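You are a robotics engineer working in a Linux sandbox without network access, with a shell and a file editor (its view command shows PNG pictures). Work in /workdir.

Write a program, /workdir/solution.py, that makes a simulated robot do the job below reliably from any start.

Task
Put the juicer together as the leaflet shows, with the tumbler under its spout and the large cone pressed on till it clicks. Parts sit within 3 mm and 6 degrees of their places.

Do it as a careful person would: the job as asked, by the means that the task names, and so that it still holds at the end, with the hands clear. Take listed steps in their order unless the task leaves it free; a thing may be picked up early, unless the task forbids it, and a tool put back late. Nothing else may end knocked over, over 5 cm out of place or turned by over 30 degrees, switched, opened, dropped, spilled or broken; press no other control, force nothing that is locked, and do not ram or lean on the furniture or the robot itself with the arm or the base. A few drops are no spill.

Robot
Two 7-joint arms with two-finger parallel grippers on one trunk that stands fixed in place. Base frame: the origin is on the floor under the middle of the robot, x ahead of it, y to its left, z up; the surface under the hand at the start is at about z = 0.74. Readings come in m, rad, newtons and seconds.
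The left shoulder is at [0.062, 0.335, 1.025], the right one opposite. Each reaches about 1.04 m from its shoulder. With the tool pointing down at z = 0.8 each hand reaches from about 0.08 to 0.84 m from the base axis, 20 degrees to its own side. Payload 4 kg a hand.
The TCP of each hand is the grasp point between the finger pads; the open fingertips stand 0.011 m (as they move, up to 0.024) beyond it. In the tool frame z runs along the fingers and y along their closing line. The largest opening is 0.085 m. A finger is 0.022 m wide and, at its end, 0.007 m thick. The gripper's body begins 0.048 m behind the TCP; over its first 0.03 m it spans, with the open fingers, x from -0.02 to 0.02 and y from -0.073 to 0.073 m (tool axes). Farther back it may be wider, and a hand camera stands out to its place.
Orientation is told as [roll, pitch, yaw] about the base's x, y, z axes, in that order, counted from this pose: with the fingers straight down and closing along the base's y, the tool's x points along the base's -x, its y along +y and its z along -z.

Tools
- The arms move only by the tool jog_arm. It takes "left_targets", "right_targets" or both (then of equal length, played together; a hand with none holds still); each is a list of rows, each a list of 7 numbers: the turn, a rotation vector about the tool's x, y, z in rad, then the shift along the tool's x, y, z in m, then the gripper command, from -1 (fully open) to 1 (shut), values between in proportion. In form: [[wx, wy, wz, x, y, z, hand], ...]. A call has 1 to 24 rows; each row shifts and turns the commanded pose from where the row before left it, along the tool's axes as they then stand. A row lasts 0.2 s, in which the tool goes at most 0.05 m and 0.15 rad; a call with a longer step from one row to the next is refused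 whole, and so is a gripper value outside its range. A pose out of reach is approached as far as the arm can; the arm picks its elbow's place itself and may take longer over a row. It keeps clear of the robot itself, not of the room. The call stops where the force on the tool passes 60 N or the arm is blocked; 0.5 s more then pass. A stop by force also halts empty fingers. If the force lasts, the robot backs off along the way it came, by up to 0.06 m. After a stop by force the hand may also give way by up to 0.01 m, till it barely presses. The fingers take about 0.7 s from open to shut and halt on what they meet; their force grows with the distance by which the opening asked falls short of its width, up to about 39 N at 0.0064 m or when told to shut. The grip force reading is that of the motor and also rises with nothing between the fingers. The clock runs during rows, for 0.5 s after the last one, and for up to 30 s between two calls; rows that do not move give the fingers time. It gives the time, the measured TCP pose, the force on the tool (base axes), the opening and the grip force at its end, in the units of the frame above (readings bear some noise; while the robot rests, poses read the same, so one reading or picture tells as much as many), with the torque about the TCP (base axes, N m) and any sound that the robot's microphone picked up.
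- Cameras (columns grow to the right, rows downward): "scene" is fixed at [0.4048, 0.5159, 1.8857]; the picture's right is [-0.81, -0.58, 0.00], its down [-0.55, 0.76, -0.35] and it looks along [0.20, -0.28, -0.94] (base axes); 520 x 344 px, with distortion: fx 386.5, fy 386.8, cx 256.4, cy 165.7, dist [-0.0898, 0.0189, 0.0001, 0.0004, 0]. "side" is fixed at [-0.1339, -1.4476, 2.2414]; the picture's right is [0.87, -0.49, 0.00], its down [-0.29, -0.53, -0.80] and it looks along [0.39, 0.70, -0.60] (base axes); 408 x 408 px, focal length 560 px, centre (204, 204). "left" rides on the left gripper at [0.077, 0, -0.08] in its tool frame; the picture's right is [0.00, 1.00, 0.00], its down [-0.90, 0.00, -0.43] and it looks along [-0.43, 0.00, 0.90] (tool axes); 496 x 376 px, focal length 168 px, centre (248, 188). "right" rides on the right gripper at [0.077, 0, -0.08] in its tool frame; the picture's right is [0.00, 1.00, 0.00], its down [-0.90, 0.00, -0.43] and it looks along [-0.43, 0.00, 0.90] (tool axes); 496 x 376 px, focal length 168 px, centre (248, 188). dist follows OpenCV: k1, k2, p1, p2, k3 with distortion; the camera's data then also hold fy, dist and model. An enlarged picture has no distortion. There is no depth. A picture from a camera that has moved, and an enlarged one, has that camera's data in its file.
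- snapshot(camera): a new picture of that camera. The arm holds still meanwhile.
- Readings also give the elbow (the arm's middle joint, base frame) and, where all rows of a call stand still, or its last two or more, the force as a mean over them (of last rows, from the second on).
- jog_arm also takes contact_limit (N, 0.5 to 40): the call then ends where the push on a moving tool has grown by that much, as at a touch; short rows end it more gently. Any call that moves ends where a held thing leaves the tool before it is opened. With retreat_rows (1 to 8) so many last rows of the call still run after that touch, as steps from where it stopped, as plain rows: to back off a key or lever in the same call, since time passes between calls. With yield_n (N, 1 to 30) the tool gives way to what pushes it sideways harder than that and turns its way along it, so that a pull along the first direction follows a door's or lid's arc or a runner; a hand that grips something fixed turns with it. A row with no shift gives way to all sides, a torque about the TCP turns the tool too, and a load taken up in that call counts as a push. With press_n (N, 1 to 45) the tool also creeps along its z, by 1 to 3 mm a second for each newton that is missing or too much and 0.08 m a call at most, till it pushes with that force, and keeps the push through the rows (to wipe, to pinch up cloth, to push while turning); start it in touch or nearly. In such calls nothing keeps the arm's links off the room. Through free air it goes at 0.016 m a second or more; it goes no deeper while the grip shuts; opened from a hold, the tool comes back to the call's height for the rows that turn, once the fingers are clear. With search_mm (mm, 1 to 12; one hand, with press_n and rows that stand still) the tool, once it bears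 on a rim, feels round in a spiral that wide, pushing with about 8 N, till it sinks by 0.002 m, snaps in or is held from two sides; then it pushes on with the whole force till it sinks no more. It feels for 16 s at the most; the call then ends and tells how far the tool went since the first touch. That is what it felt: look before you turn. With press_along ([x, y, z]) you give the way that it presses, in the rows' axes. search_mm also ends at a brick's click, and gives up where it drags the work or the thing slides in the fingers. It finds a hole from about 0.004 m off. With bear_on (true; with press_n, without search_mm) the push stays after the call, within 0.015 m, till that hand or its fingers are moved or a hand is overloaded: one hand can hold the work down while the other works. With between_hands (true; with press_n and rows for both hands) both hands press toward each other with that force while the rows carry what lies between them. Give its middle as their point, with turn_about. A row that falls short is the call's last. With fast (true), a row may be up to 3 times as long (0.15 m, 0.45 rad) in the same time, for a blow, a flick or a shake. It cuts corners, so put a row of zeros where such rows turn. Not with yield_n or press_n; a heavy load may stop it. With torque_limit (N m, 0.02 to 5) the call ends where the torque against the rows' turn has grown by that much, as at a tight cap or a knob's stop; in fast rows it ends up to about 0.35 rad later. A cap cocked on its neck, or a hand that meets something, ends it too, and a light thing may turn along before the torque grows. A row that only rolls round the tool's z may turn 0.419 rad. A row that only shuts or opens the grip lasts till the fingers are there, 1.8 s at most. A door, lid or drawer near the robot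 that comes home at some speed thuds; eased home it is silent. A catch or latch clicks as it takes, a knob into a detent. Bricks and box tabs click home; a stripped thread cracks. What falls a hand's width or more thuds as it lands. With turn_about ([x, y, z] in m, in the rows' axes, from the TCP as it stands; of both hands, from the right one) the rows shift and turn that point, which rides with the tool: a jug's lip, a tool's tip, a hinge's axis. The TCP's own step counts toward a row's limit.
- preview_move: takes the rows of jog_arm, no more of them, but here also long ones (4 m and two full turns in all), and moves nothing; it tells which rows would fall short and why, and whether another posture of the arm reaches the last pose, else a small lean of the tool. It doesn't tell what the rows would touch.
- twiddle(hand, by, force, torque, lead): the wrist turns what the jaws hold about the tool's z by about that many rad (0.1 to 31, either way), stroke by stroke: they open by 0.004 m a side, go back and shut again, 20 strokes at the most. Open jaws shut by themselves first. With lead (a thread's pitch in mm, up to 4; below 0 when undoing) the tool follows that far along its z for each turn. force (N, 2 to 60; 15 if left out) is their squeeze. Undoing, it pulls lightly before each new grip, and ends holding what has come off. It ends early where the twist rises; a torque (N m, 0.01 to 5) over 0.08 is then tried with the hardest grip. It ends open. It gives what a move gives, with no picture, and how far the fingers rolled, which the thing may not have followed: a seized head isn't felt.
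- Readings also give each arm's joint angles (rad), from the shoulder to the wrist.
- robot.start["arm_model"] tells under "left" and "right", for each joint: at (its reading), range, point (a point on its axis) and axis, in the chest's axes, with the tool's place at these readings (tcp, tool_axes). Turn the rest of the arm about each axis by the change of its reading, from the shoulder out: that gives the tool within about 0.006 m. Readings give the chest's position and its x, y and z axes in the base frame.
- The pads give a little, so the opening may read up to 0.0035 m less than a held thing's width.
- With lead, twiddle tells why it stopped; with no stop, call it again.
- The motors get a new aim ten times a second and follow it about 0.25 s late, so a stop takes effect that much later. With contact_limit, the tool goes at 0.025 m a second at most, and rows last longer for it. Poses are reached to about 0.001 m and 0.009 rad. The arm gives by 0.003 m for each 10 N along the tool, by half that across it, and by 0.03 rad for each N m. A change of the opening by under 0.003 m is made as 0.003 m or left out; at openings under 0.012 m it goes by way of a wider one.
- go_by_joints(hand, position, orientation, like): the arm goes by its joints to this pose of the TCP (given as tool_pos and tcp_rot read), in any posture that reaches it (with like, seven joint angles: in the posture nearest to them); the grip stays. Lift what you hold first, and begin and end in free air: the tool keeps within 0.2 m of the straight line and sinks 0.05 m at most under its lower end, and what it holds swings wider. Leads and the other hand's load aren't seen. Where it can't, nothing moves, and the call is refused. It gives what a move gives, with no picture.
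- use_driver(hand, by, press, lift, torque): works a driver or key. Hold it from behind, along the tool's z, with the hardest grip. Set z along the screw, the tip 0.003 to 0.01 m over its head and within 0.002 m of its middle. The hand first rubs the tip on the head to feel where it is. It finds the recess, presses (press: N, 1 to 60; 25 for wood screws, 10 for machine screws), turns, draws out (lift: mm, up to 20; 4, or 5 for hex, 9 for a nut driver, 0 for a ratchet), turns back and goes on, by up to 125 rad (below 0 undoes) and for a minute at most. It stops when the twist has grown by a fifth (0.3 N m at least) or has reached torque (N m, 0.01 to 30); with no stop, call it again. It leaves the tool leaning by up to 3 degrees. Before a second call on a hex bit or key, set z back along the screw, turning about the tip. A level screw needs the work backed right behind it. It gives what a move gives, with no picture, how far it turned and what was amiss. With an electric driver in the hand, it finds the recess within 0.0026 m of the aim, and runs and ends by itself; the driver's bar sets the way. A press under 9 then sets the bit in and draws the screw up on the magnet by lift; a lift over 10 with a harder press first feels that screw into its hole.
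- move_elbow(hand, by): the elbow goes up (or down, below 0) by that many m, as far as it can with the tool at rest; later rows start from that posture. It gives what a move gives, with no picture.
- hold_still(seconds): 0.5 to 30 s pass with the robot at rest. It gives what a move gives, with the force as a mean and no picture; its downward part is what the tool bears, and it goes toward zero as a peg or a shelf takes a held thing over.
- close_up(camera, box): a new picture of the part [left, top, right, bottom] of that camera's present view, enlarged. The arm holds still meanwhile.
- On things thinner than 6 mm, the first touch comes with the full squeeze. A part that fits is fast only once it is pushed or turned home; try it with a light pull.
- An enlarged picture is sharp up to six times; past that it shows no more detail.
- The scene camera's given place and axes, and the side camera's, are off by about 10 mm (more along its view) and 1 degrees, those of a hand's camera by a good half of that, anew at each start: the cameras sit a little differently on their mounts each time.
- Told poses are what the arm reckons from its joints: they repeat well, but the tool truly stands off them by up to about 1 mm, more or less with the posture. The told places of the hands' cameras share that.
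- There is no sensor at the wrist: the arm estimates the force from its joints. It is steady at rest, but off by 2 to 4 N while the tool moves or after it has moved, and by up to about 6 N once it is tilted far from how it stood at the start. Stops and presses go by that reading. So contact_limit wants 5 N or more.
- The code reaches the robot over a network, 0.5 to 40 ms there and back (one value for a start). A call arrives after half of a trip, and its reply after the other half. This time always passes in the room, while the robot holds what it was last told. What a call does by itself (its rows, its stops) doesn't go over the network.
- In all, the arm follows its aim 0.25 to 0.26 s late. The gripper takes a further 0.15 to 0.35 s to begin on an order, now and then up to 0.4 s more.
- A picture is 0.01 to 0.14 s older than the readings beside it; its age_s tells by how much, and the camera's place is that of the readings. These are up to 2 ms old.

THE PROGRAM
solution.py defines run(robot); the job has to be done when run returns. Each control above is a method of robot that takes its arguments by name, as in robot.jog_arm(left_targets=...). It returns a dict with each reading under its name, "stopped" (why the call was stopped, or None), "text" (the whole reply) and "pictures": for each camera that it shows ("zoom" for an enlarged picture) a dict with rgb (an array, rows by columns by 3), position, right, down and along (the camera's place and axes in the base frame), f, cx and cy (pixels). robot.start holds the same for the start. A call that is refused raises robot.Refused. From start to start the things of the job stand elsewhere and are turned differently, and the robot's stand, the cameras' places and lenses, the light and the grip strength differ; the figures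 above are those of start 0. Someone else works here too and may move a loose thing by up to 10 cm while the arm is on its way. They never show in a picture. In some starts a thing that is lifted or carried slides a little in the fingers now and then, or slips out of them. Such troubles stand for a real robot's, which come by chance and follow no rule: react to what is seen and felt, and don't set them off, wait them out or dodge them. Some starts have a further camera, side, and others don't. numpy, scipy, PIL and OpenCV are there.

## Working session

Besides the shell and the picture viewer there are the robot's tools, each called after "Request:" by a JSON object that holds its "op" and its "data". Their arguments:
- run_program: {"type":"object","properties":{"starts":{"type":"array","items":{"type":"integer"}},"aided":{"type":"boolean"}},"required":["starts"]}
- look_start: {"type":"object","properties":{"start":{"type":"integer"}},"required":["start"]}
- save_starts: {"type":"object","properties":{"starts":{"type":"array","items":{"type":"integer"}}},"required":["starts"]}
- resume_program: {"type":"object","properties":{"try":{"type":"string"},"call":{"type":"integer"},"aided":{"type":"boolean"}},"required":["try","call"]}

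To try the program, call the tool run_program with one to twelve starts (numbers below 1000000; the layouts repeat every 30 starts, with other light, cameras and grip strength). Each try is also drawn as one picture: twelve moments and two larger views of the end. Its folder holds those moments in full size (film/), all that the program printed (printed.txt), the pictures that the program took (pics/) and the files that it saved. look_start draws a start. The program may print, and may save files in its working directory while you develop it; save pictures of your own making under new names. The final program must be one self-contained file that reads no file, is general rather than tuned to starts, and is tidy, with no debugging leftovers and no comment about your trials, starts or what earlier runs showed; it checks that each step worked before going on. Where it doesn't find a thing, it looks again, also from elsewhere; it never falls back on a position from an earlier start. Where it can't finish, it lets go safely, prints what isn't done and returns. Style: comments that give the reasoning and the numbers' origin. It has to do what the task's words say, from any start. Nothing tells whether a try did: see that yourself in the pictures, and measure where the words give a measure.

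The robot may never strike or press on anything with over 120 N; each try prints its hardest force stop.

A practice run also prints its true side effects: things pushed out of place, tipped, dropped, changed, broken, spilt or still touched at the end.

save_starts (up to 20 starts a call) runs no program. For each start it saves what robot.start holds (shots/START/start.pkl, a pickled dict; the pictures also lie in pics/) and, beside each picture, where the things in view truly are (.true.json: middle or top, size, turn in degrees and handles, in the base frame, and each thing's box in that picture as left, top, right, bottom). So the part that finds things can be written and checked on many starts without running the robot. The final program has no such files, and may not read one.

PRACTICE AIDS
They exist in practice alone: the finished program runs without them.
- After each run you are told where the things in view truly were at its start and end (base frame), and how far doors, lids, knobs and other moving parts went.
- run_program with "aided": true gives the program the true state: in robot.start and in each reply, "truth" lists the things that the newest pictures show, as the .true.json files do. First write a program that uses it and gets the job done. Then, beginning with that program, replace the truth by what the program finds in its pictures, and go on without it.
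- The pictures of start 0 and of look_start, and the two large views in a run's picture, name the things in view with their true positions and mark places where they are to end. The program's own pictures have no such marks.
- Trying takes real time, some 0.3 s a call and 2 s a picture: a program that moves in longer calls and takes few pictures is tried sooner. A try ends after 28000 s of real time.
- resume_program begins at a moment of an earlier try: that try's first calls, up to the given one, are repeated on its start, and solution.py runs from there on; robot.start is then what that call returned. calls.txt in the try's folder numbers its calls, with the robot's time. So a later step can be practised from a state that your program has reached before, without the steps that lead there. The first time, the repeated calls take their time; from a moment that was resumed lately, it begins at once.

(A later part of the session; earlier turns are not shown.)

View /workdir/v/a.png

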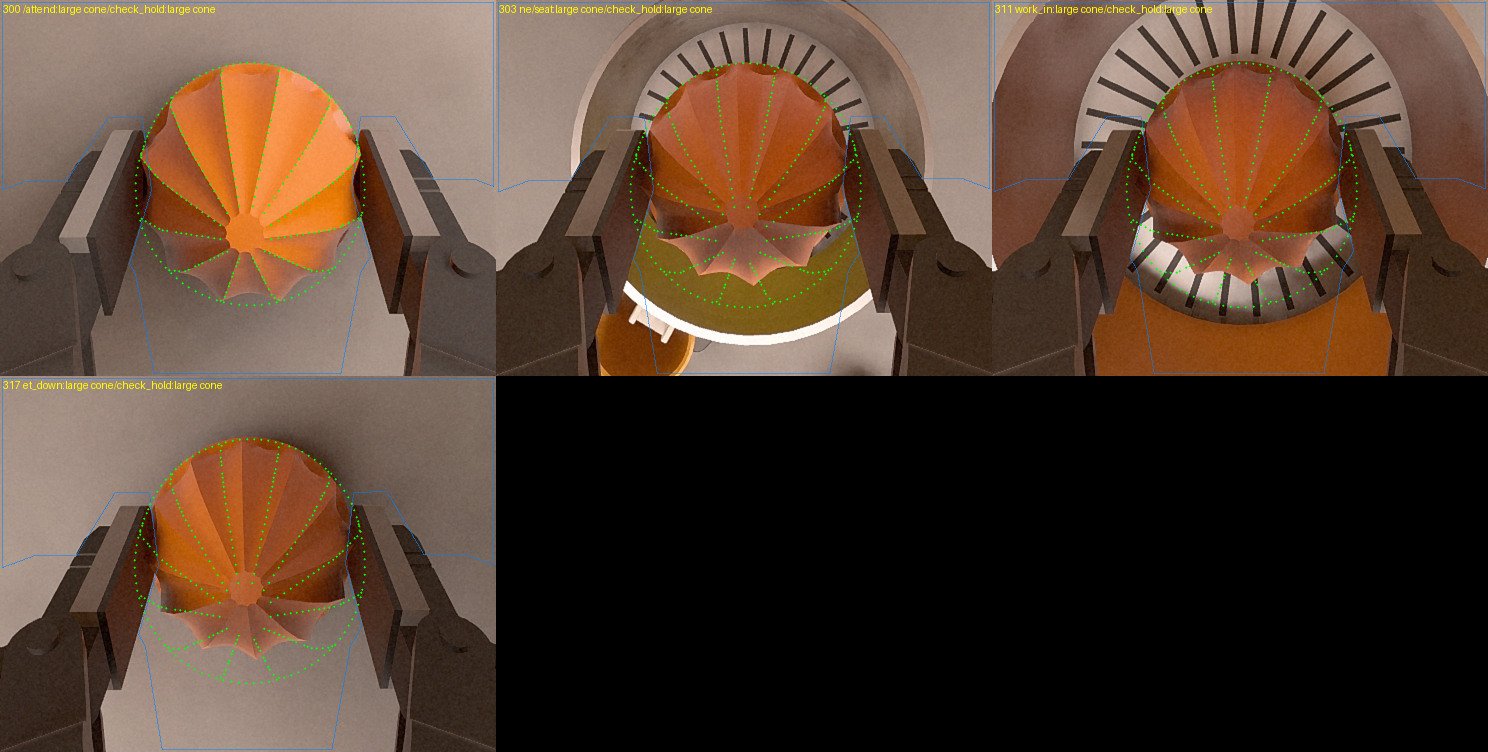

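```bash
cd /workdir && wc -l src/* && cat build.sh && cat src/s1_geom.py src/s2_shapes.py
```

```text
  227 src/s1_geom.py
  124 src/s2_shapes.py
  242 src/s2_view.py
  243 src/s3_arm.py
  154 src/s4_plan.py
  307 src/s5_job.py
  376 src/s6_job.py
 1673 total
#!/bin/bash
# build.sh [dev ["victims list" count lo hi seed]]
cd /workdir
cat src/s[1-9]_*.py > solution.py
[ "$1" = dev ] && cat dev/truth.py dev/spy.py dev/hooks.py dev/trace.py >> solution.py
[ -n "$2" ] && echo "_VICTIMS='$2'.split(','); _COUNT=$3; _RANGE=($4,$5); _SEED=${6:-0}" >> solution.py && cat dev/sab.py >> solution.py
python -m py_compile solution.py && wc -l solution.py
"""Assemble the citrus juicer in the order of its leaflet."""
from collections import namedtuple
from contextlib import suppress
from dataclasses import dataclass, replace
from functools import cached_property
from itertools import islice, product

import cv2
import numpy as np

TABLE = 0.74
WORKTOP = np.array([0.62, 0.08, TABLE])     # middle of the area that the two hands serve
INNER = (0.2, 0.4)                          # half the size of its part that is clear of edges, leaflet and crockery
SKIM = 0.008                                # a part carried this low over the table lands upright if it slips
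TOPPLED = 0.8                               # tilt from which a part counts as lying
UP = np.array([0.0, 0.0, 1.0])
DOWNWARD = np.diag([-1.0, 1.0, -1.0])   # the tool's axes at roll = pitch = yaw = 0


class Trouble(Exception):
    """A step did not go as planned. The caller may look again and retry."""


class BadSeat(Trouble):
    """What a part was to go on is not as it should be."""


class DeadEnd(Trouble):
    """All that could be tried for a step was tried."""


# ---------------------------------------------------------------- frames (4 x 4 matrices)

def rot(vector):
    return cv2.Rodrigues(np.asarray(vector, float))[0]


def rotvec(matrix):
    """Rotation vector of a matrix; exact for tiny angles too, which OpenCV rounds to zero."""
    skew = np.array([matrix[2, 1] - matrix[1, 2], matrix[0, 2] - matrix[2, 0], matrix[1, 0] - matrix[0, 1]]) / 2
    sine, cosine = np.linalg.norm(skew), (np.trace(matrix) - 1) / 2
    if cosine < -0.99:
        return cv2.Rodrigues(np.ascontiguousarray(matrix))[0].ravel()
    return skew * np.arctan2(sine, cosine) / max(sine, 1e-12)


def frame(position=(0, 0, 0), axes=np.eye(3)):
    result = np.eye(4)
    result[:3, :3], result[:3, 3] = axes, position
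    return result


def upright(x, y, z=TABLE, yaw=0.0):
    return frame((x, y, z), rot(UP * yaw))


def spin(angle):
    return upright(0, 0, 0, angle)


def shifted(pose, vector):
    return frame(vector) @ pose


def raised(pose, height):
    return shifted(pose, UP * height)


def inv(pose):
    return frame(-pose[:3, :3].T @ pose[:3, 3], pose[:3, :3].T)


def apply(pose, points):
    return np.asarray(points, float) @ pose[:3, :3].T + pose[:3, 3]


def tool_axes(yaw, lean):
    """Fingers leaning about their closing line; a positive lean puts the camera on the upper side."""
    return rot(UP * yaw) @ rot([0, lean, 0]) @ DOWNWARD


def wrap(angle, period=2 * np.pi):
    return (angle + period / 2) % period - period / 2


def yaw_of(pose):
    return np.arctan2(pose[1, 0] - pose[0, 1], pose[0, 0] + pose[1, 1])


def tilt_of(pose):
    return np.arccos(np.clip(pose[2, 2], -1, 1))


def apart(a, b):
    return np.linalg.norm(a[:3, 3] - b[:3, 3])


def angle_between(a, b):
    return np.linalg.norm(rotvec(a[:3, :3].T @ b[:3, :3]))


def toward(a, b, share):
    move = inv(a) @ b
    return a @ frame(share * move[:3, 3], rot(share * rotvec(move[:3, :3])))


def blend(a, b, count, turn=None):
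    """Poses from a (left out) to b. Tilt and yaw change separately, the yaw by `turn` if given."""
    yaw_a, yaw_b = yaw_of(a), yaw_of(b)
    turn = wrap(yaw_b - yaw_a) if turn is None else turn
    tilt_a, tilt_b = rotvec(a[:3, :3] @ rot(-UP * yaw_a)), rotvec(b[:3, :3] @ rot(-UP * yaw_b))
    return [frame(a[:3, 3] + s * (b[:3, 3] - a[:3, 3]), rot(tilt_a + s * (tilt_b - tilt_a)) @ rot(UP * (yaw_a + s * turn)))
            for s in np.arange(1, count + 1) / count]


def ring(radius, z, count=24):
    angle = np.arange(count) * 2 * np.pi / count
    return np.column_stack([radius * np.cos(angle), radius * np.sin(angle), np.full(count, z)])


# ---------------------------------------------------------------- the parts

@dataclass(eq=False)
class Part:
    """A part's frame lies on its axis, level with its foot; x points to the base's nose when assembled."""
    name: str
    solids: list            # (x of the centre, inner radius, outer radius, top); the first one is gripped
    seat: tuple = None      # (x, z) of its foot in the base's frame when assembled
    entry: float = 0.0      # height over the seat from which it can first touch what it goes on to
    width: float = 0.0      # between the pads
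    opening: float = 0.0    # of the fingers on the way to it
    tips: float = 0.0       # height of the lowest fingertip corner over the foot
    offset: float = 0.0     # of the grip from the axis, along the closing line
    faces: int = 0          # directions it can be gripped from; 0 if it is round there
    fits: int = 0           # turns in which it fits its seat; 0 if any turn will do
    repeats: int = 0        # turns in which it looks the same; 0 if it does in any
    topples: tuple = ()     # tilts in degrees at which it can lie on a level top
    rights: float = 0.0     # tilt in degrees from which it safely falls back on its foot
    pose: np.ndarray = None
    lost: bool = True       # the pose, if any, is only where it was last seen
    placed: bool = False

    @property
    def radius(self):
        return max(outer for x, _, outer, _ in self.solids if x == 0)

    @property
    def height(self):
        return max(top for *_, top in self.solids)

    @property
    def length(self):
        return max(x + outer for x, _, outer, _ in self.solids)

    @property
    def middle(self):
        """Centre of a ball round the part, in the base frame."""
        return apply(self.pose, [(self.length - self.radius) / 2, 0, self.height / 2])

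    @property
    def extent(self):
        """Radius of that ball, roughly."""
        return max(self.length + self.radius, self.height) / 2

    @property
    def down(self):
        """Height left over its seat at which it counts as down, given that its hold is known to a few mm."""
        return np.clip(self.entry / 2, 0.004, 0.007)

    def hull(self):
        return np.concatenate([ring(radius, z) + [x, 0, 0] for x, _, outer, top in self.solids
                               for radius, z in ((outer / 8, 0), (outer / 2, 0), (outer, 0), (outer, top))])


def make_parts():
    """Sizes were triangulated from hand-camera pictures of the parts."""
    parts = [
        Part("base", [(0, 0, 0.012, 0.120), (0, 0, 0.071, 0.100), (0, 0.060, 0.067, 0.117),
                      (0, 0, 0.080, 0.012), (0.105, 0, 0.062, 0.012)], (0, 0), 0.0, 0.023, 0.044, 0.107),
        Part("stand", [(0, 0, 0.026, 0.018)]),
        Part("block", [(0, 0, 0.036, 0.016)], (0.110, 0.014), 0.005, 0.054, 0.072, 0.0065,
             faces=4, fits=2, repeats=2, topples=(90, 180), rights=30),
        Part("tumbler", [(0, 0, 0.027, 0.068)], (0.110, 0.030), 0.0, 0.053, 0.072, 0.042, topples=(86.6,)),
        Part("shaft", [(0, 0, 0.007, 0.066)], (0, 0.105), 0.015, 0.012, 0.026, 0.030,
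             faces=6, fits=6, repeats=6, topples=(90,)),
        Part("bowl", [(0, 0, 0.0165, 0.022), (0, 0.056, 0.068, 0.048), (0.085, 0, 0.018, 0.022)],
             (0, 0.105), 0.066, 0.033, 0.048, 0.0085, fits=1, repeats=1),
        Part("strainer", [(0, 0.0605, 0.069, 0.040)], (0, 0.130), 0.041, 0.003, 0.022, 0.027, offset=0.0621),
        Part("small cone", [(0, 0, 0.021, 0.048)], (0, 0.136), 0.035, 0.042, 0.058, 0.002,
             fits=6, repeats=10, topples=(102,), rights=30),
        Part("large cone", [(0, 0, 0.029, 0.062)], (0, 0.138), 0.046, 0.058, 0.072, 0.0025,
             repeats=12, topples=(115,), rights=30),
        Part("cover", [(0, 0, 0.012, 0.080), (0, 0, 0.068, 0.056)], (0, 0.156), 0.042, 0.023, 0.044, 0.062),
    ]
    return {part.name: part for part in parts}


def solids_of(parts):
    """Rows of (x, y, inner radius, outer radius, top) in the base frame, each filled down to the table."""
    rows = []
    for part in (part for part in parts if part.pose is not None):
        tilt = tilt_of(part.pose)
        for x, inner, outer, top in part.solids:
            for z in (0, top / 3, 2 * top / 3, top) if tilt > 0.1 else (top,):
                centre = apply(part.pose, [x, 0, z])
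                rows.append((*centre[:2], inner * np.cos(tilt), outer, centre[2] + outer * np.sin(tilt)))
    return np.array(rows).reshape(-1, 5)


def gaps(points, solids):
    """Level and upright distance from each point to each solid; both are negative inside."""
    radius = np.hypot(points[:, 0, None] - solids[:, 0], points[:, 1, None] - solids[:, 1])
    inner = np.where(solids[:, 2] > 0, solids[:, 2], -1.0)
    return np.maximum(inner - radius, radius - solids[:, 3]), points[:, 2, None] - solids[:, 4]


def clearance(points, solids):
    if not len(solids):
        return 1.0
    level, above = gaps(points, solids)
    return np.hypot(np.maximum(level, 0), np.maximum(above, 0)).min()


def rise_to_clear(points, solids, margin):
    """How far the points have to go up to pass over the table and all solids near them."""
    level, above = gaps(points, solids)
    return max(min(margin, SKIM) + TABLE - points[:, 2].min(), margin - above[level < margin].min(initial=1.0))


# ---------------------------------------------------------------- what the parts look like

MARK = 2


class Shape:
    """A profile turned about the z axis, with upright walls and flat marks. All are given in mm.

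    The profile runs from the bottom's middle round the outside to the top's middle. Each of its points is
    (radius, height, crease); a crease shows as an edge from anywhere, other edges only in outline.
    A wall is a line of (x, y, bottom, top) with its material to the left.
    """

    def __init__(self, profile=(), walls=(), marks=(), sides=48, turn=0.0):
        profile = np.reshape(profile, (-1, 3)).astype(float)
        self.profile = profile[:, :2] / 1000
        edges = []      # (from, to, normals of the two faces that meet there, crease)
        corners = [apply(spin(turn), ring(r / np.cos(np.pi / sides), z, sides)) for r, z, _ in profile]
        normals = [apply(spin(turn + np.pi / sides), ring(dz, -dr, sides)) / np.hypot(dr, dz)
                   for dr, dz, _ in np.diff(profile, axis=0)]
        for i, normal in enumerate(normals):
            edges += [(corners[i][k - 1], corners[i][k], normals[i - 1][k - 1], normal[k - 1], profile[i, 2])
                      for k in range(sides if i else 0)]
            edges += [(corners[i][k], corners[i + 1][k], normal[k - 1], normal[k], sides < 8 and abs(normal[k, 2]) < 0.9)
                      for k in range(sides)]
        for ends in (np.array(pair, float) for line in walls for pair in zip(line, line[1:])):
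            along = ends[1, :3] - ends[0, :3]
            outward = np.cross(along, UP) / np.linalg.norm(along)
            edges += [(*ends[:, :3], -UP, outward, 0), (*ends[:, [0, 1, 3]], UP, outward, 0)]
        edges += [(*np.array(pair, float), UP, UP, MARK) for line in marks for pair in zip(line, line[1:])]
        spacing, samples = profile[:, 0].max(initial=12) / 15, []
        for a, b, *faces in edges:
            count = int(np.linalg.norm(b - a) / spacing) + 1
            samples += [((a + (b - a) * (i + 0.5) / count) / 1000, (b - a) / count / 1000, *faces) for i in range(count)]
        self.points, self.steps, self.left, self.right, self.kind = map(np.array, zip(*samples))

    def edges(self, eye, marks):
        """Points that show as edges from the eye, the step to the next one, and points just off the surface."""
        line = eye - self.points
        left, right = (self.left * line).sum(1) > 0, (self.right * line).sum(1) > 0
        shown = (left != right) | (left & (self.kind == 1)) | ((self.kind == MARK) & marks)
        return self.points[shown], self.steps[shown], self.points[shown] + 0.0004 * (self.left + self.right)[shown]

    def lowest(self, pose):
        """Height of the shape's lowest point in that pose."""
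        return pose[2, 3] + (self.profile @ [-np.sin(tilt_of(pose)), pose[2, 2]]).min(initial=0)

    def hides(self, points, eye):
        """Whether the line from each point to the eye meets one of the profile's cones."""
        (r, z), (dr, dz) = self.profile[:-1].T, np.diff(self.profile, axis=0).T
        start, line = points[:, None], (eye - points)[:, None]
        u, v = r * dz + dr * (start[..., 2] - z), dr * line[..., 2]
        a = dz ** 2 * (line[..., :2] ** 2).sum(-1) - v ** 2 + 1e-30
        b = dz ** 2 * (start[..., :2] * line[..., :2]).sum(-1) - u * v
        c = dz ** 2 * (start[..., :2] ** 2).sum(-1) - u ** 2
        t = (np.array([-1, 1])[:, None, None] * np.sqrt(np.maximum(b * b - a * c, 0)) - b) / a
        hit = start + np.clip(t, 0, 1)[..., None] * line
        out, up = np.hypot(hit[..., 0], hit[..., 1]) - r, hit[..., 2] - z
        share = np.clip((out * dr + up * dz) / (dr ** 2 + dz ** 2), 0, 1)
        return ((np.hypot(out - share * dr, up - share * dz) < 1e-5) & (t > 0)).any(axis=(0, 2))


def mirrored(*lines):
    return [[(x, side * y, *z) for x, y, *z in line[::side]] for line in lines for side in (1, -1)]


def ribbed(ridge, count, underside=()):
    """A reamer on a plain skirt, from the line of (radius, height) that each of its ridges follows."""
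    profile = [(0, 0, 0), *underside, (ridge[0][0], 0, 0), *((r, z, 0) for r, z in ridge), (0, ridge[-1][1], 0)]
    return Shape(profile, marks=np.stack([ring(r, z, count) for r, z in ridge], 1))


GROOVES = [[(x + dx, y, 16) for dx, y in ((-1.2, -22), (1.2, -22), (1.2, 22), (-1.2, 22), (-1.2, -22))]
           for x in np.linspace(-20, 20, 7)]
SPOUT = dict(walls=mirrored([(100, 0, 0, 3), (100, 9, 0, 3)], [(97, 10, 0, 13), (61, 10, 0, 13)]),
             marks=mirrored([(61, 7, 13), (96, 7, 13)]))

# The numbers were fitted to calibrated hand-camera pictures of each part from many sides.
SHAPES = {
    "base": Shape([(0, 14.5, 0), (72.1, 14.5, 1), (70.2, 60, 0), (66.8, 105.1, 1), (66.7, 116.9, 0), (61.9, 116.9, 0),
                   (60.5, 114, 0), (60.5, 105.1, 1), (11.7, 105.1, 1), (11.7, 120, 0), (0, 120, 0)],
                  mirrored([(149.8, 0, 4.5, 12.7), (149.8, 41, 4.5, 12.7)],
                           [(145, 46.2, 4.5, 12.7), (30, 77.5, 4.5, 12.7), (-30, 77.5, 4.5, 12.7)]),
                  mirrored([(61, 11.3, 105.1), (65, 11.3, 105.1)],
                           [(7.2, 0, 120), (3.6, 6.2, 120), (-3.6, 6.2, 120), (-7.2, 0, 120)])),
    "stand": Shape([(0, 0, 0), (25.9, 0, 0), (25.9, 18, 1), (7.7, 18, 1), (7.7, 4, 0), (0, 4, 0)]),
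    "block": Shape([(0, 0, 0), (25.6, 0, 0), (26.9, 1.5, 0), (26.9, 14.5, 0), (25.6, 16, 0), (0, 16, 0)],
                   sides=4, turn=np.pi / 4, marks=GROOVES),
    "tumbler": Shape([(0, 0, 0), (23, 0, 0), (27, 67.5, 0), (25.3, 69, 1), (23.8, 67.9, 1), (19.8, 4, 1), (0, 4, 0)]),
    "shaft": Shape([(0, 0, 0), (4.7, 0, 1), (6, 1.3, 1), (6, 64.7, 1), (4.7, 66, 1), (0, 66, 0)], sides=6),
    "bowl": Shape([(13, 0, 0), (59, 0, 0), (60.3, 14, 0), (68, 48, 1), (64.7, 48, 1), (56.7, 4.4, 1), (16.6, 4, 0), (16.5, 22, 1),
                   (13, 22, 1), (13, 0, 0)], **SPOUT),
    "strainer": Shape([(8.8, 0, 0), (56, 0, 0), (61, 22, 0), (68.5, 22, 0), (69, 26, 1), (64, 26, 0), (63.9, 40, 1),
                       (60.7, 40, 1), (53.4, 4, 1), (8.8, 4, 1), (8.8, 0, 0)]),
    "small cone": ribbed([(21, 12), (17.9, 26.4), (10.7, 40.8), (3.6, 48)], 10),
    "large cone": ribbed([(29, 12), (25.7, 28.5), (16.9, 45.3), (3.4, 62)], 12, underside=[(22, 0, 1)]),
    "cover": Shape([(0, 0, 0), (67.5, 0, 0), (68, 39.4, 0), (62, 54.1, 0), (10.6, 58.2, 1), (11.3, 73.4, 0), (11.9, 79, 0),
                    (10.5, 80, 0), (0, 80, 0)]),
}

# A ring (radius, height) on each part, and its colour there against the grey table: the logarithms of
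# brightness, red over green and green over blue, each as (middle, spread) over many lights and cameras.
COLOURS = {
    "base": (0.063, 0.116, [(-0.8, 0.5), (0.05, 0.2), (0.0, 0.2)]),
    "stand": (0.018, 0.018, [(0.3, 0.3), (0.08, 0.15), (0.25, 0.13)]),
    "block": (0.012, 0.012, [(-0.5, 0.4), (0.0, 0.12), (-0.04, 0.12)]),
    "tumbler": (0.014, 0.040, [(-0.6, 1.2), (0.5, 0.32), (1.5, 0.95)]),
    "shaft": (0.002, 0.033, [(0.0, 2.0), (0.0, 0.4), (0.0, 0.4)]),
    "bowl": (0.040, 0.010, [(0.2, 0.3), (0.0, 0.15), (0.05, 0.15)]),
    "strainer": (0.022, 0.003, [(0.0, 0.6), (0.07, 0.2), (0.05, 0.2)]),
    "small cone": (0.007, 0.020, [(-0.25, 0.7), (0.12, 0.18), (1.4, 0.55)]),
    "large cone": (0.010, 0.025, [(-0.5, 0.6), (0.68, 0.25), (1.15, 0.55)]),
    "cover": (0.005, 0.072, [(-1.05, 0.5), (0.05, 0.2), (0.0, 0.2)]),
}

# The open fingers' pads, the ribs on their sides and the front of the palm, in the tool frame.
FINGERS = Shape(marks=mirrored(
    [(-10.92, 42.62, -24.28), (-11.11, 42.62, 5.12)], [(-6.13, 42.62, 11.15), (5.67, 42.62, 11.23)],
    [(10.92, 44.21, -24.14), (10.72, 44.21, 6.26)], [(10.92, 49.3, -24.14), (10.77, 49.3, -0.74)],
    [(9.34, 43.6, 9.89), (9.34, 48.5, 9.89)], [(10.93, 45, -26.18), (10.93, 48.5, -26.18)],
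    [(9.67, 9, -48), (9.67, 14.5, -48)], [(9.68, 1.5, -49.74), (9.67, 7, -48.26)],
    [(9.68, 15.53, -48.75), (9.69, 15.53, -50.95)]))
```

```bash
cd /workdir && cat src/s6_job.py
```

```text
# ---------------------------------------------------------------- the job

STEPS = ("block", "tumbler", "shaft", "bowl", "strainer", "small cone", "large cone", "cover")
RESTS_ON = {"tumbler": "block", "strainer": "bowl", "small cone": "strainer", "large cone": "small cone", "cover": "strainer"}

# Turns to try, in degrees, when a keyed part does not go down. The steps are less than each key's play: the
# spout, for one, has 2.6 mm in its notch. The small cone's socket is hidden under it.
TURNS = {"block": (0, 3, -3), "shaft": (0, 15, -15, 30), "bowl": (0, 2, -2, 4, -4), "small cone": (0, 12, 24, -12, -24)}


class Job(Workplace):

    def misfit(self, part):
        """How far the part is from its seat, as a share of the 3 mm and 6 degrees allowed.

        The error of sight is put up with where the bowl hides the base, and more so for parts that the hub or the
        shaft centres. One that is caught on an edge stands at least 5 mm high or 5 degrees aslant.
        """
        local = inv(self.base.pose) @ part.pose
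        leeway = 0.007 if part.name not in ("block", "tumbler", "cover") else 0.004 if self.parts["bowl"].placed else 0.003
        turn = abs(wrap(yaw_of(local), 2 * np.pi / part.fits)) if part.name in ("block", "bowl") else 0.0
        return max(np.hypot(local[0, 3] - part.seat[0], local[1, 3]) / leeway, abs(local[2, 3] - part.seat[1]) / 0.0045,
                   turn / np.radians(6), tilt_of(local) / np.radians(4.5))

    def way_in(self, part):
        """Shifts from the seat that the part passes on its way in. Those on the base's nose come low from the front."""
        over, front = UP * (part.entry + HOVER), 0.04 * self.base.pose[:3, 0]
        if part.name == "tumbler" and self.parts["bowl"].placed:       # the spout leaves it 7 mm of headroom
            return [front + over, front + UP * 0.0035, UP * 0.0035]
        return [front / 2 + over, over] if part.seat[0] else [over]

    def resting_places(self, part):
        """Lists of poses in which the part may be left, one for each bare spot: upright and near ones first."""
        spots = np.array([0.54, 0.05, TABLE]) + grid([0.16, 0.40, 0], 0.04)
        room = gaps(spots, self.solids(part) * [1, 1, 0, 1, 1])[0].min(1) - part.extent
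        cost = np.linalg.norm(spots - part.pose[:3, 3], axis=1) - 3 * np.minimum(room, 0.07)
        spots = [spots[i] for i in np.argsort(cost) if room[i] > 0.02]
        # The wrist cannot always turn a fallen part all the way up, so it may be left to drop the last bit.
        standing = {0, part.rights * (tilt_of(part.pose) > TOPPLED)}
        for tilts in (standing, part.topples[:1]) if part.topples else (standing,):
            for spot in [self.in_stand()[:3, 3]] if part.name == "shaft" and tilts is standing else spots[:45:3]:
                yield [shifted(rest, spot) for rest in rests(part, tilts, 12)]

    def workable(self, base_pose, margin):
        """Whether a hand will reach each part and its seat, with the juicer there and built up that far."""
        scene = dict(self.parts)
        for part in self.group(self.base):
            scene[part.name] = replace(part, pose=base_pose @ inv(self.base.pose) @ part.pose)
        for name in (name for name in STEPS if not self.parts[name].placed):
            part = scene.pop(name)
            solids, goals = solids_of(scene.values()), seats(part, scene["base"])
            juicer = np.linalg.norm(solids[:, :2] - base_pose[:2, 3], axis=1, keepdims=True) < 0.01
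            if not part.lost and not plan_move(part, part.pose, [part.pose], solids + juicer * [0, 0, 0, margin, margin]):
                return False
            if not plan_move(part, goals[0], goals[:1], solids, part.entry):
                return False
            scene[name] = replace(part, pose=goals[0])
        return True

    def slides(self, part, shifts):
        """Those of the shifts that take the part no closer than 5 mm to anything, or no closer than it is."""
        solids, hull = self.solids(part), apply(part.pose, part.hull())
        least = min(clearance(hull, solids), 0.005)
        return [shift for shift in shifts if all(clearance(hull + share * shift, solids) > least for share in (0.3, 0.6, 1))]

    def plan_room(self, failed):
        """The least shift of the juicer that leaves the hands good room; None if there is none."""
        solids = self.solids(self.base)
        for shift in self.slides(self.base, sorted(grid([0.12, 0.12, 0], 0.02), key=np.linalg.norm)[1:]):
            goal = shifted(self.base.pose, shift)
            if self.parts["shaft"].placed:
                plan = plan_shove(self.base, shift, solids, failed, self.group(self.base)[1:])
            else:
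                plan = plan_move(self.base, self.base.pose, [goal], solids, failed=failed)
            if plan and self.workable(goal, 0.025):
                return plan
        return None

    def plan_nudge(self, part, failed):
        """A push that gets the part to where it can be gripped. A lying one goes straight only along or across its axis."""
        shifts = apply(spin(yaw_of(part.pose)), ring(0.07, 0, 4 if tilt_of(part.pose) > TOPPLED else 12))
        solids, choices = self.solids(part), [(np.inf, None)]
        for shift in self.slides(part, shifts):
            plan = plan_shove(part, shift, solids, failed)
            then = plan and plan_move(part, plan.goal, [plan.goal], solids)
            choices += [(plan.cost + then.cost, plan)] if then else []
        return min(choices, key=lambda choice: choice[0])[1]

    def plan_to_seat(self, part, start, failed=()):
        loose_turn = np.radians(min(TURNS.get(part.name, [0])))
        plan = plan_move(part, start, seats(part, self.base), self.solids(part), part.entry, loose_turn, failed)
        return plan and replace(plan, seat=inv(self.base.pose) @ plan.goal)

    def plan_relay(self, part, failed):
        """A move to a place on the table from which the part can be taken to its seat, or at least stood up."""
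        solids = self.solids(part)

        def way_on(pose):
            plan = self.plan_to_seat(part, pose)
            if not plan and tilt_of(pose) > TOPPLED:
                spot = self.in_stand()[:3, 3] if part.name == "shaft" else (*pose[:2, 3], TABLE)
                plan = plan_move(part, pose, [shifted(rest, spot) for rest in rests(part, [part.rights], 12)], solids)
            return plan.cost if plan else np.inf

        for goals in self.resting_places(part):
            if plan_move(part, part.pose, goals, solids):
                costs = [way_on(landed(part, goal)) for goal in goals]
                goals = [goal for goal, cost in zip(goals, costs) if cost < min(costs) + 1.5]
                plan = goals and plan_move(part, part.pose, goals, solids, failed=failed)
                if plan:
                    return plan
        return None

    def check_hold(self, arm):
        """See how the part lies in the fingers now. Between the pads it can only slide in their plane."""
        part = arm.load
        part.pose = before = arm.pose @ arm.hold
        pivot = frame(apply(arm.pose, [0, 0, fingertip(part.width) - PAD]), rot(UP * yaw_of(arm.pose[:3, :3] @ DOWNWARD)))
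        stages = [[0.003, 0.001, 0, 0, 0, 0], [0.012, 0.001, 0.025, 0.04, 0.25, 0.06 * (part.fits == 1)]]
        pose, share = self.fit([arm.look_at(part, 0.01)], part, stages, pivot)
        if share > SURE:
            part.pose, arm.hold = pose, inv(arm.pose) @ pose
        return apart(before, part.pose) < 0.002 and angle_between(before, part.pose) < 0.03

    def take(self, arm, part, grasp):
        arm.grip(part.opening)
        self.go(arm, backed(part.pose @ grasp, standoff(part)), 0.012)
        # Someone may have moved the part, or its neighbours, while the hand was on its way.
        still_there = self.measure(arm, part, 0.008)
        self.glance(arm)
        if not still_there:
            raise Trouble("it is no longer where it was")
        if room(part, grasp, part.pose, self.solids(part), part.opening) <= 0:
            raise Trouble("something has come in the way")
        goal = part.pose @ grasp
        arm.line(backed(goal, 0.02))
        arm.settle(arm.aim)
        if arm.line(goal, 0.004, contact_limit=10) and apart(arm.pose, goal) > 0.003:
            raise Trouble("the fingers met something")
        if not self.measure(arm, part, 0.003):
            raise Trouble("it is not between the fingers")
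        arm.grip(0.0)
        if abs(arm.gap - part.width) > 0.004:
            raise Trouble(f"the fingers closed to {arm.gap * 1000:.0f} mm on it")
        for other in self.arms.values():
            other.heard_snap &= part.name != "large cone"
        arm.load, arm.hold = part, inv(arm.pose) @ part.pose
        arm.hold[1, 3] = inv(grasp)[1, 3]      # closing centres the part between the pads

    def lift(self, arm):
        part, start = arm.load, arm.aim
        for shift in self.way_in(part)[::-1] if self.on_juicer(part) or part.name == "shaft" else [UP * SKIM]:
            arm.line(shifted(start, shift), 0.006)
        self.check_hold(arm)

    def lower(self, arm, goal, searches=2):
        """Down till the part touches. If that is too soon, feel round for the way in. Returns the height left."""
        def height():
            return (arm.pose @ arm.hold)[2, 3] - goal[2, 3]

        arm.line(raised(goal, -0.012) @ inv(arm.hold), 0.003, contact_limit=8)
        before = np.inf
        for _ in range(searches):
            if arm.load.down < height() < before - 0.0015:
                before = height()
                arm.follow([arm.aim] * 3, press_n=10, search_mm=4, press_along=(-arm.pose[2, :3]).tolist())
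        return height()

    def work_in(self, arm, goal, height):
        """Lower the part into its seat from that height, at other turns if it will not go."""
        part = arm.load
        for searches in (0, 2) if part.name in ("bowl", "small cone") else (2,):
            for turn in np.radians(TURNS.get(part.name, [0])):
                arm.line(raised(goal @ spin(turn), height) @ inv(arm.hold), 0.006)
                arm.settle(arm.aim)
                if self.lower(arm, goal @ spin(turn), searches) > 0.003:
                    self.check_hold(arm)        # bearing on one edge, it may have tipped in the fingers
                height = apply(arm.pose @ arm.hold, ring(part.radius, 0))[:, 2].max() - goal[2, 3]
                if height < -0.008:
                    raise BadSeat("its seat is not under it")
                if height < part.down:
                    return
                height += 0.004
                arm.line(raised(arm.pose, 0.004))       # turning in touch would drag the light base along
        raise BadSeat("it does not go down")

    def release(self, arm):
        part, arm.load = arm.load, None
        self.update(part, arm.pose @ arm.hold)
        arm.grip(part.width + SLACK)
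        arm.line(raised(arm.aim, 0.012), 0.006)
        self.withdraw(arm, standoff(part))

    def withdraw(self, arm, distance):
        """Back along the fingers, and up till there is room to open them wide, out of the camera's sight."""
        pose = backed(arm.aim, distance)
        rise = rise_to_clear(apply(pose, hand_outline(MAX_OPENING)), self.solids(), 0.005)
        for height in (0, rise) if rise > 0 else (0,):
            arm.line(within_reach(arm.side, raised(pose, height)), 0.015)
        arm.grip(MAX_OPENING)

    def seat(self, arm, seat):
        """Bring the held part to a pose in the base's frame and let go."""
        part = arm.load
        way = self.way_in(part)
        self.go(arm, shifted(self.base.pose @ seat, way[0]) @ inv(arm.hold), HOVER)
        for _ in range(3):
            if self.check_hold(arm):
                break
            arm.line(shifted(self.base.pose @ seat, way[0]) @ inv(arm.hold), 0.006)
        if not self.sight_juicer(arm):
            raise Trouble("the juicer is no longer where it was")
        for shift in way[1:]:
            arm.line(shifted(self.base.pose @ seat, shift) @ inv(arm.hold), 0.006)
        self.work_in(arm, self.base.pose @ seat, way[-1][2])
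        self.release(arm)
        part.pose = self.seated(part)
        self.glance(arm)

    def set_down(self, arm, goal):
        """Leave the held part on the table, or the shaft in its stand."""
        part = arm.load
        hover = raised(goal, 2 * HOVER if part.name == "shaft" else HOVER)
        self.go(arm, hover @ inv(arm.hold), HOVER)
        self.check_hold(arm)
        arm.line(hover @ inv(arm.hold), 0.006)
        if self.lower(arm, goal) > 0.008:
            raise Trouble("something is in the way under it")
        self.release(arm)
        part.pose = landed(part, goal)

    def shove(self, arm, part, plan):
        start = part.pose @ plan.grasp
        arm.grip(0.0)
        self.go(arm, raised(start, 0.04), 0.012)
        if not arm.line(start, 0.004, contact_limit=10) or apart(arm.pose, start) < 0.003:
            arm.line(plan.goal @ plan.grasp, 0.004, pressing=True, contact_limit=30 if part is self.base else 10)
            self.update(part, shifted(part.pose, (arm.pose - start)[:3, 3] * [1, 1, 0]))
            part.lost, self.seen_by = True, None        # it may have rolled or turned aside
        arm.line(start, 0.006)      # back first, or the rising fingers might catch under the spout
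        self.withdraw(arm, 0.0)

    def back_off(self, arm, part):
        """After a mishap: put the part down if it is still held, and get the empty hand clear."""
        arm.aim = arm.pose
        if arm.load:
            self.glance(arm)
            for goals in self.resting_places(part):
                tool = easiest(arm, [raised(goal, 0.04) @ inv(arm.hold) for goal in goals], self.solids(part), 0.008)
                if tool is not None and arm.load:
                    with suppress(Trouble):
                        self.set_down(arm, raised(tool @ arm.hold, -0.04))
        if arm.load:
            self.lower(arm, raised(arm.pose @ arm.hold, -0.25), 0)
            self.release(arm)
        elif arm.opening < MAX_OPENING:
            arm.grip(max(arm.opening, part.width + SLACK))
            self.withdraw(arm, standoff(part))

    def next_move(self, part, failed):
        """What to do with the part as it was just seen; None if it is where it belongs."""
        if part is self.base:
            return None if len(failed) > 2 or self.workable(part.pose, 0.01) else self.plan_room(failed)
        # The first two tries have to leave a margin for the error of sight.
        if self.misfit(part) < (0.6 if 0 < len(failed) < 3 else 1.0):
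            return None
        plan = self.plan_to_seat(part, part.pose, failed)
        if not plan and self.plan_to_seat(part, seats(part, self.base)[0]):     # then it is down to where the part lies
            plan = self.plan_relay(part, failed) or self.plan_nudge(part, failed)
        plan = plan or self.plan_room(failed)
        if plan is None:
            raise DeadEnd("there is no room to take it")
        return plan

    def move(self, plan):
        arm, part = self.arms[plan.side], plan.part
        if plan.seat is not None:
            self.find_axis(arm)     # now, since the part will hide the juicer once it is in the hand
        if plan.shove:
            return self.shove(arm, part, plan)
        self.take(arm, part, plan.grasp)
        if part is self.base:       # too heavy to hang from its short hub, so it is slid over the table
            arm.line(shifted(arm.aim, overshot((plan.goal - part.pose)[:3, 3])), 0.004, pressing=True, contact_limit=30)
            self.release(arm)
            self.update(part, upright(*part.pose[:2, 3], TABLE, yaw_of(part.pose)))
            self.seen_by = None
            return
        self.lift(arm)
        if plan.seat is None:
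            self.set_down(arm, plan.goal)
        else:
            self.seat(arm, plan.seat)

    def click(self, cone):
        """Press on the cone's tip with shut fingers, harder step by step, till it snaps home."""
        tip = apply(cone.pose, [0, 0, cone.height])
        choices = []
        for lean in np.radians(np.arange(0, 31, 5)):
            for yaw in np.arange(24) * np.pi / 12:
                axes = tool_axes(yaw, lean)
                pose = frame(tip - axes @ [-min(lean * 0.015, 0.006), 0, fingertip(0)], axes)
                choices += [(strain(side, raised(pose, 0.02)) + (lean / 0.3) ** 2, side, pose) for side in SIDE]
        _, side, pose = min(choices, key=lambda choice: choice[0])
        arm = self.arms[side]
        self.go(arm, raised(pose, 0.04), 0.012)
        arm.grip(0.0)
        arm.line(raised(pose, 0.012))
        arm.settle(arm.aim)
        unloaded = arm.force[2]
        arm.line(raised(pose, -0.008), 0.002, contact_limit=8)
        # The arm is a spring of about 1 N per mm. It also yields sideways, which is steered against.
        for _ in range(22):
            x, y, sunk = pose[:3, 3] - arm.pose[:3, 3]
            if self.snapped() or arm.force[2] - unloaded > 50 or sunk > 0.009:
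                break
            arm.follow([shifted(arm.aim, [x / 3, y / 3, -0.003])], pressing=True)
        arm.line(raised(pose, 0.04), 0.01)
        arm.grip(MAX_OPENING)
        if not self.snapped():
            raise Trouble("it did not click")

    def snapped(self):
        """Whether the large cone has clicked since it was last picked up."""
        return any(arm.heard_snap for arm in self.arms.values())

    def attend(self, part):
        """Look at the part and move it, until it is seen where it belongs. Tells whether it had to be moved."""
        part.placed, failed, patience = False, [], 10
        while patience > 0:
            patience -= 1
            try:
                if self.seen_by is None and part is not self.base:
                    self.examine(self.base)
                self.examine(part)
                plan = self.next_move(part, failed)
                if plan is None:
                    if part.name == "large cone" and not self.snapped():
                        self.click(part)
                    self.join(part)
                    return bool(failed)
                failed.append(plan.part.pose @ plan.grasp)      # if there is a next round, this grip did not do it
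                self.move(plan)
            except (Trouble, self.robot.Refused) as trouble:
                print(f"{part.name}: {trouble}; looking again")
                patience -= 3 * isinstance(trouble, DeadEnd)
                self.seen_by = None
                for arm in self.arms.values():
                    with suppress(Trouble):
                        self.back_off(arm, part)
                if isinstance(trouble, BadSeat) and part.name in RESTS_ON:
                    self.attend(self.parts[RESTS_ON[part.name]])
        raise Trouble(f"the {part.name} could not be put in its place")

    def run(self):
        self.take_stock()
        for arm in reversed(self.arms.values()):
            self.find_sag(arm)
        for name in ("base", *STEPS):
            self.attend(self.parts[name])
        # The tumbler and the cover only stand there, and setting one right may shift the other.
        for name in ("tumbler", "cover") * 2:
            if not self.attend(self.parts[name]):
                break


def run(robot):
    job = Job(robot)
    try:
        job.run()
    except (Trouble, robot.Refused) as trouble:
        print(f"Stopped: {trouble}. Not in place:", ", ".join(name for name in STEPS if not job.parts[name].placed))
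    for arm in job.arms.values():
        with suppress(Trouble):
            job.park(arm)
```

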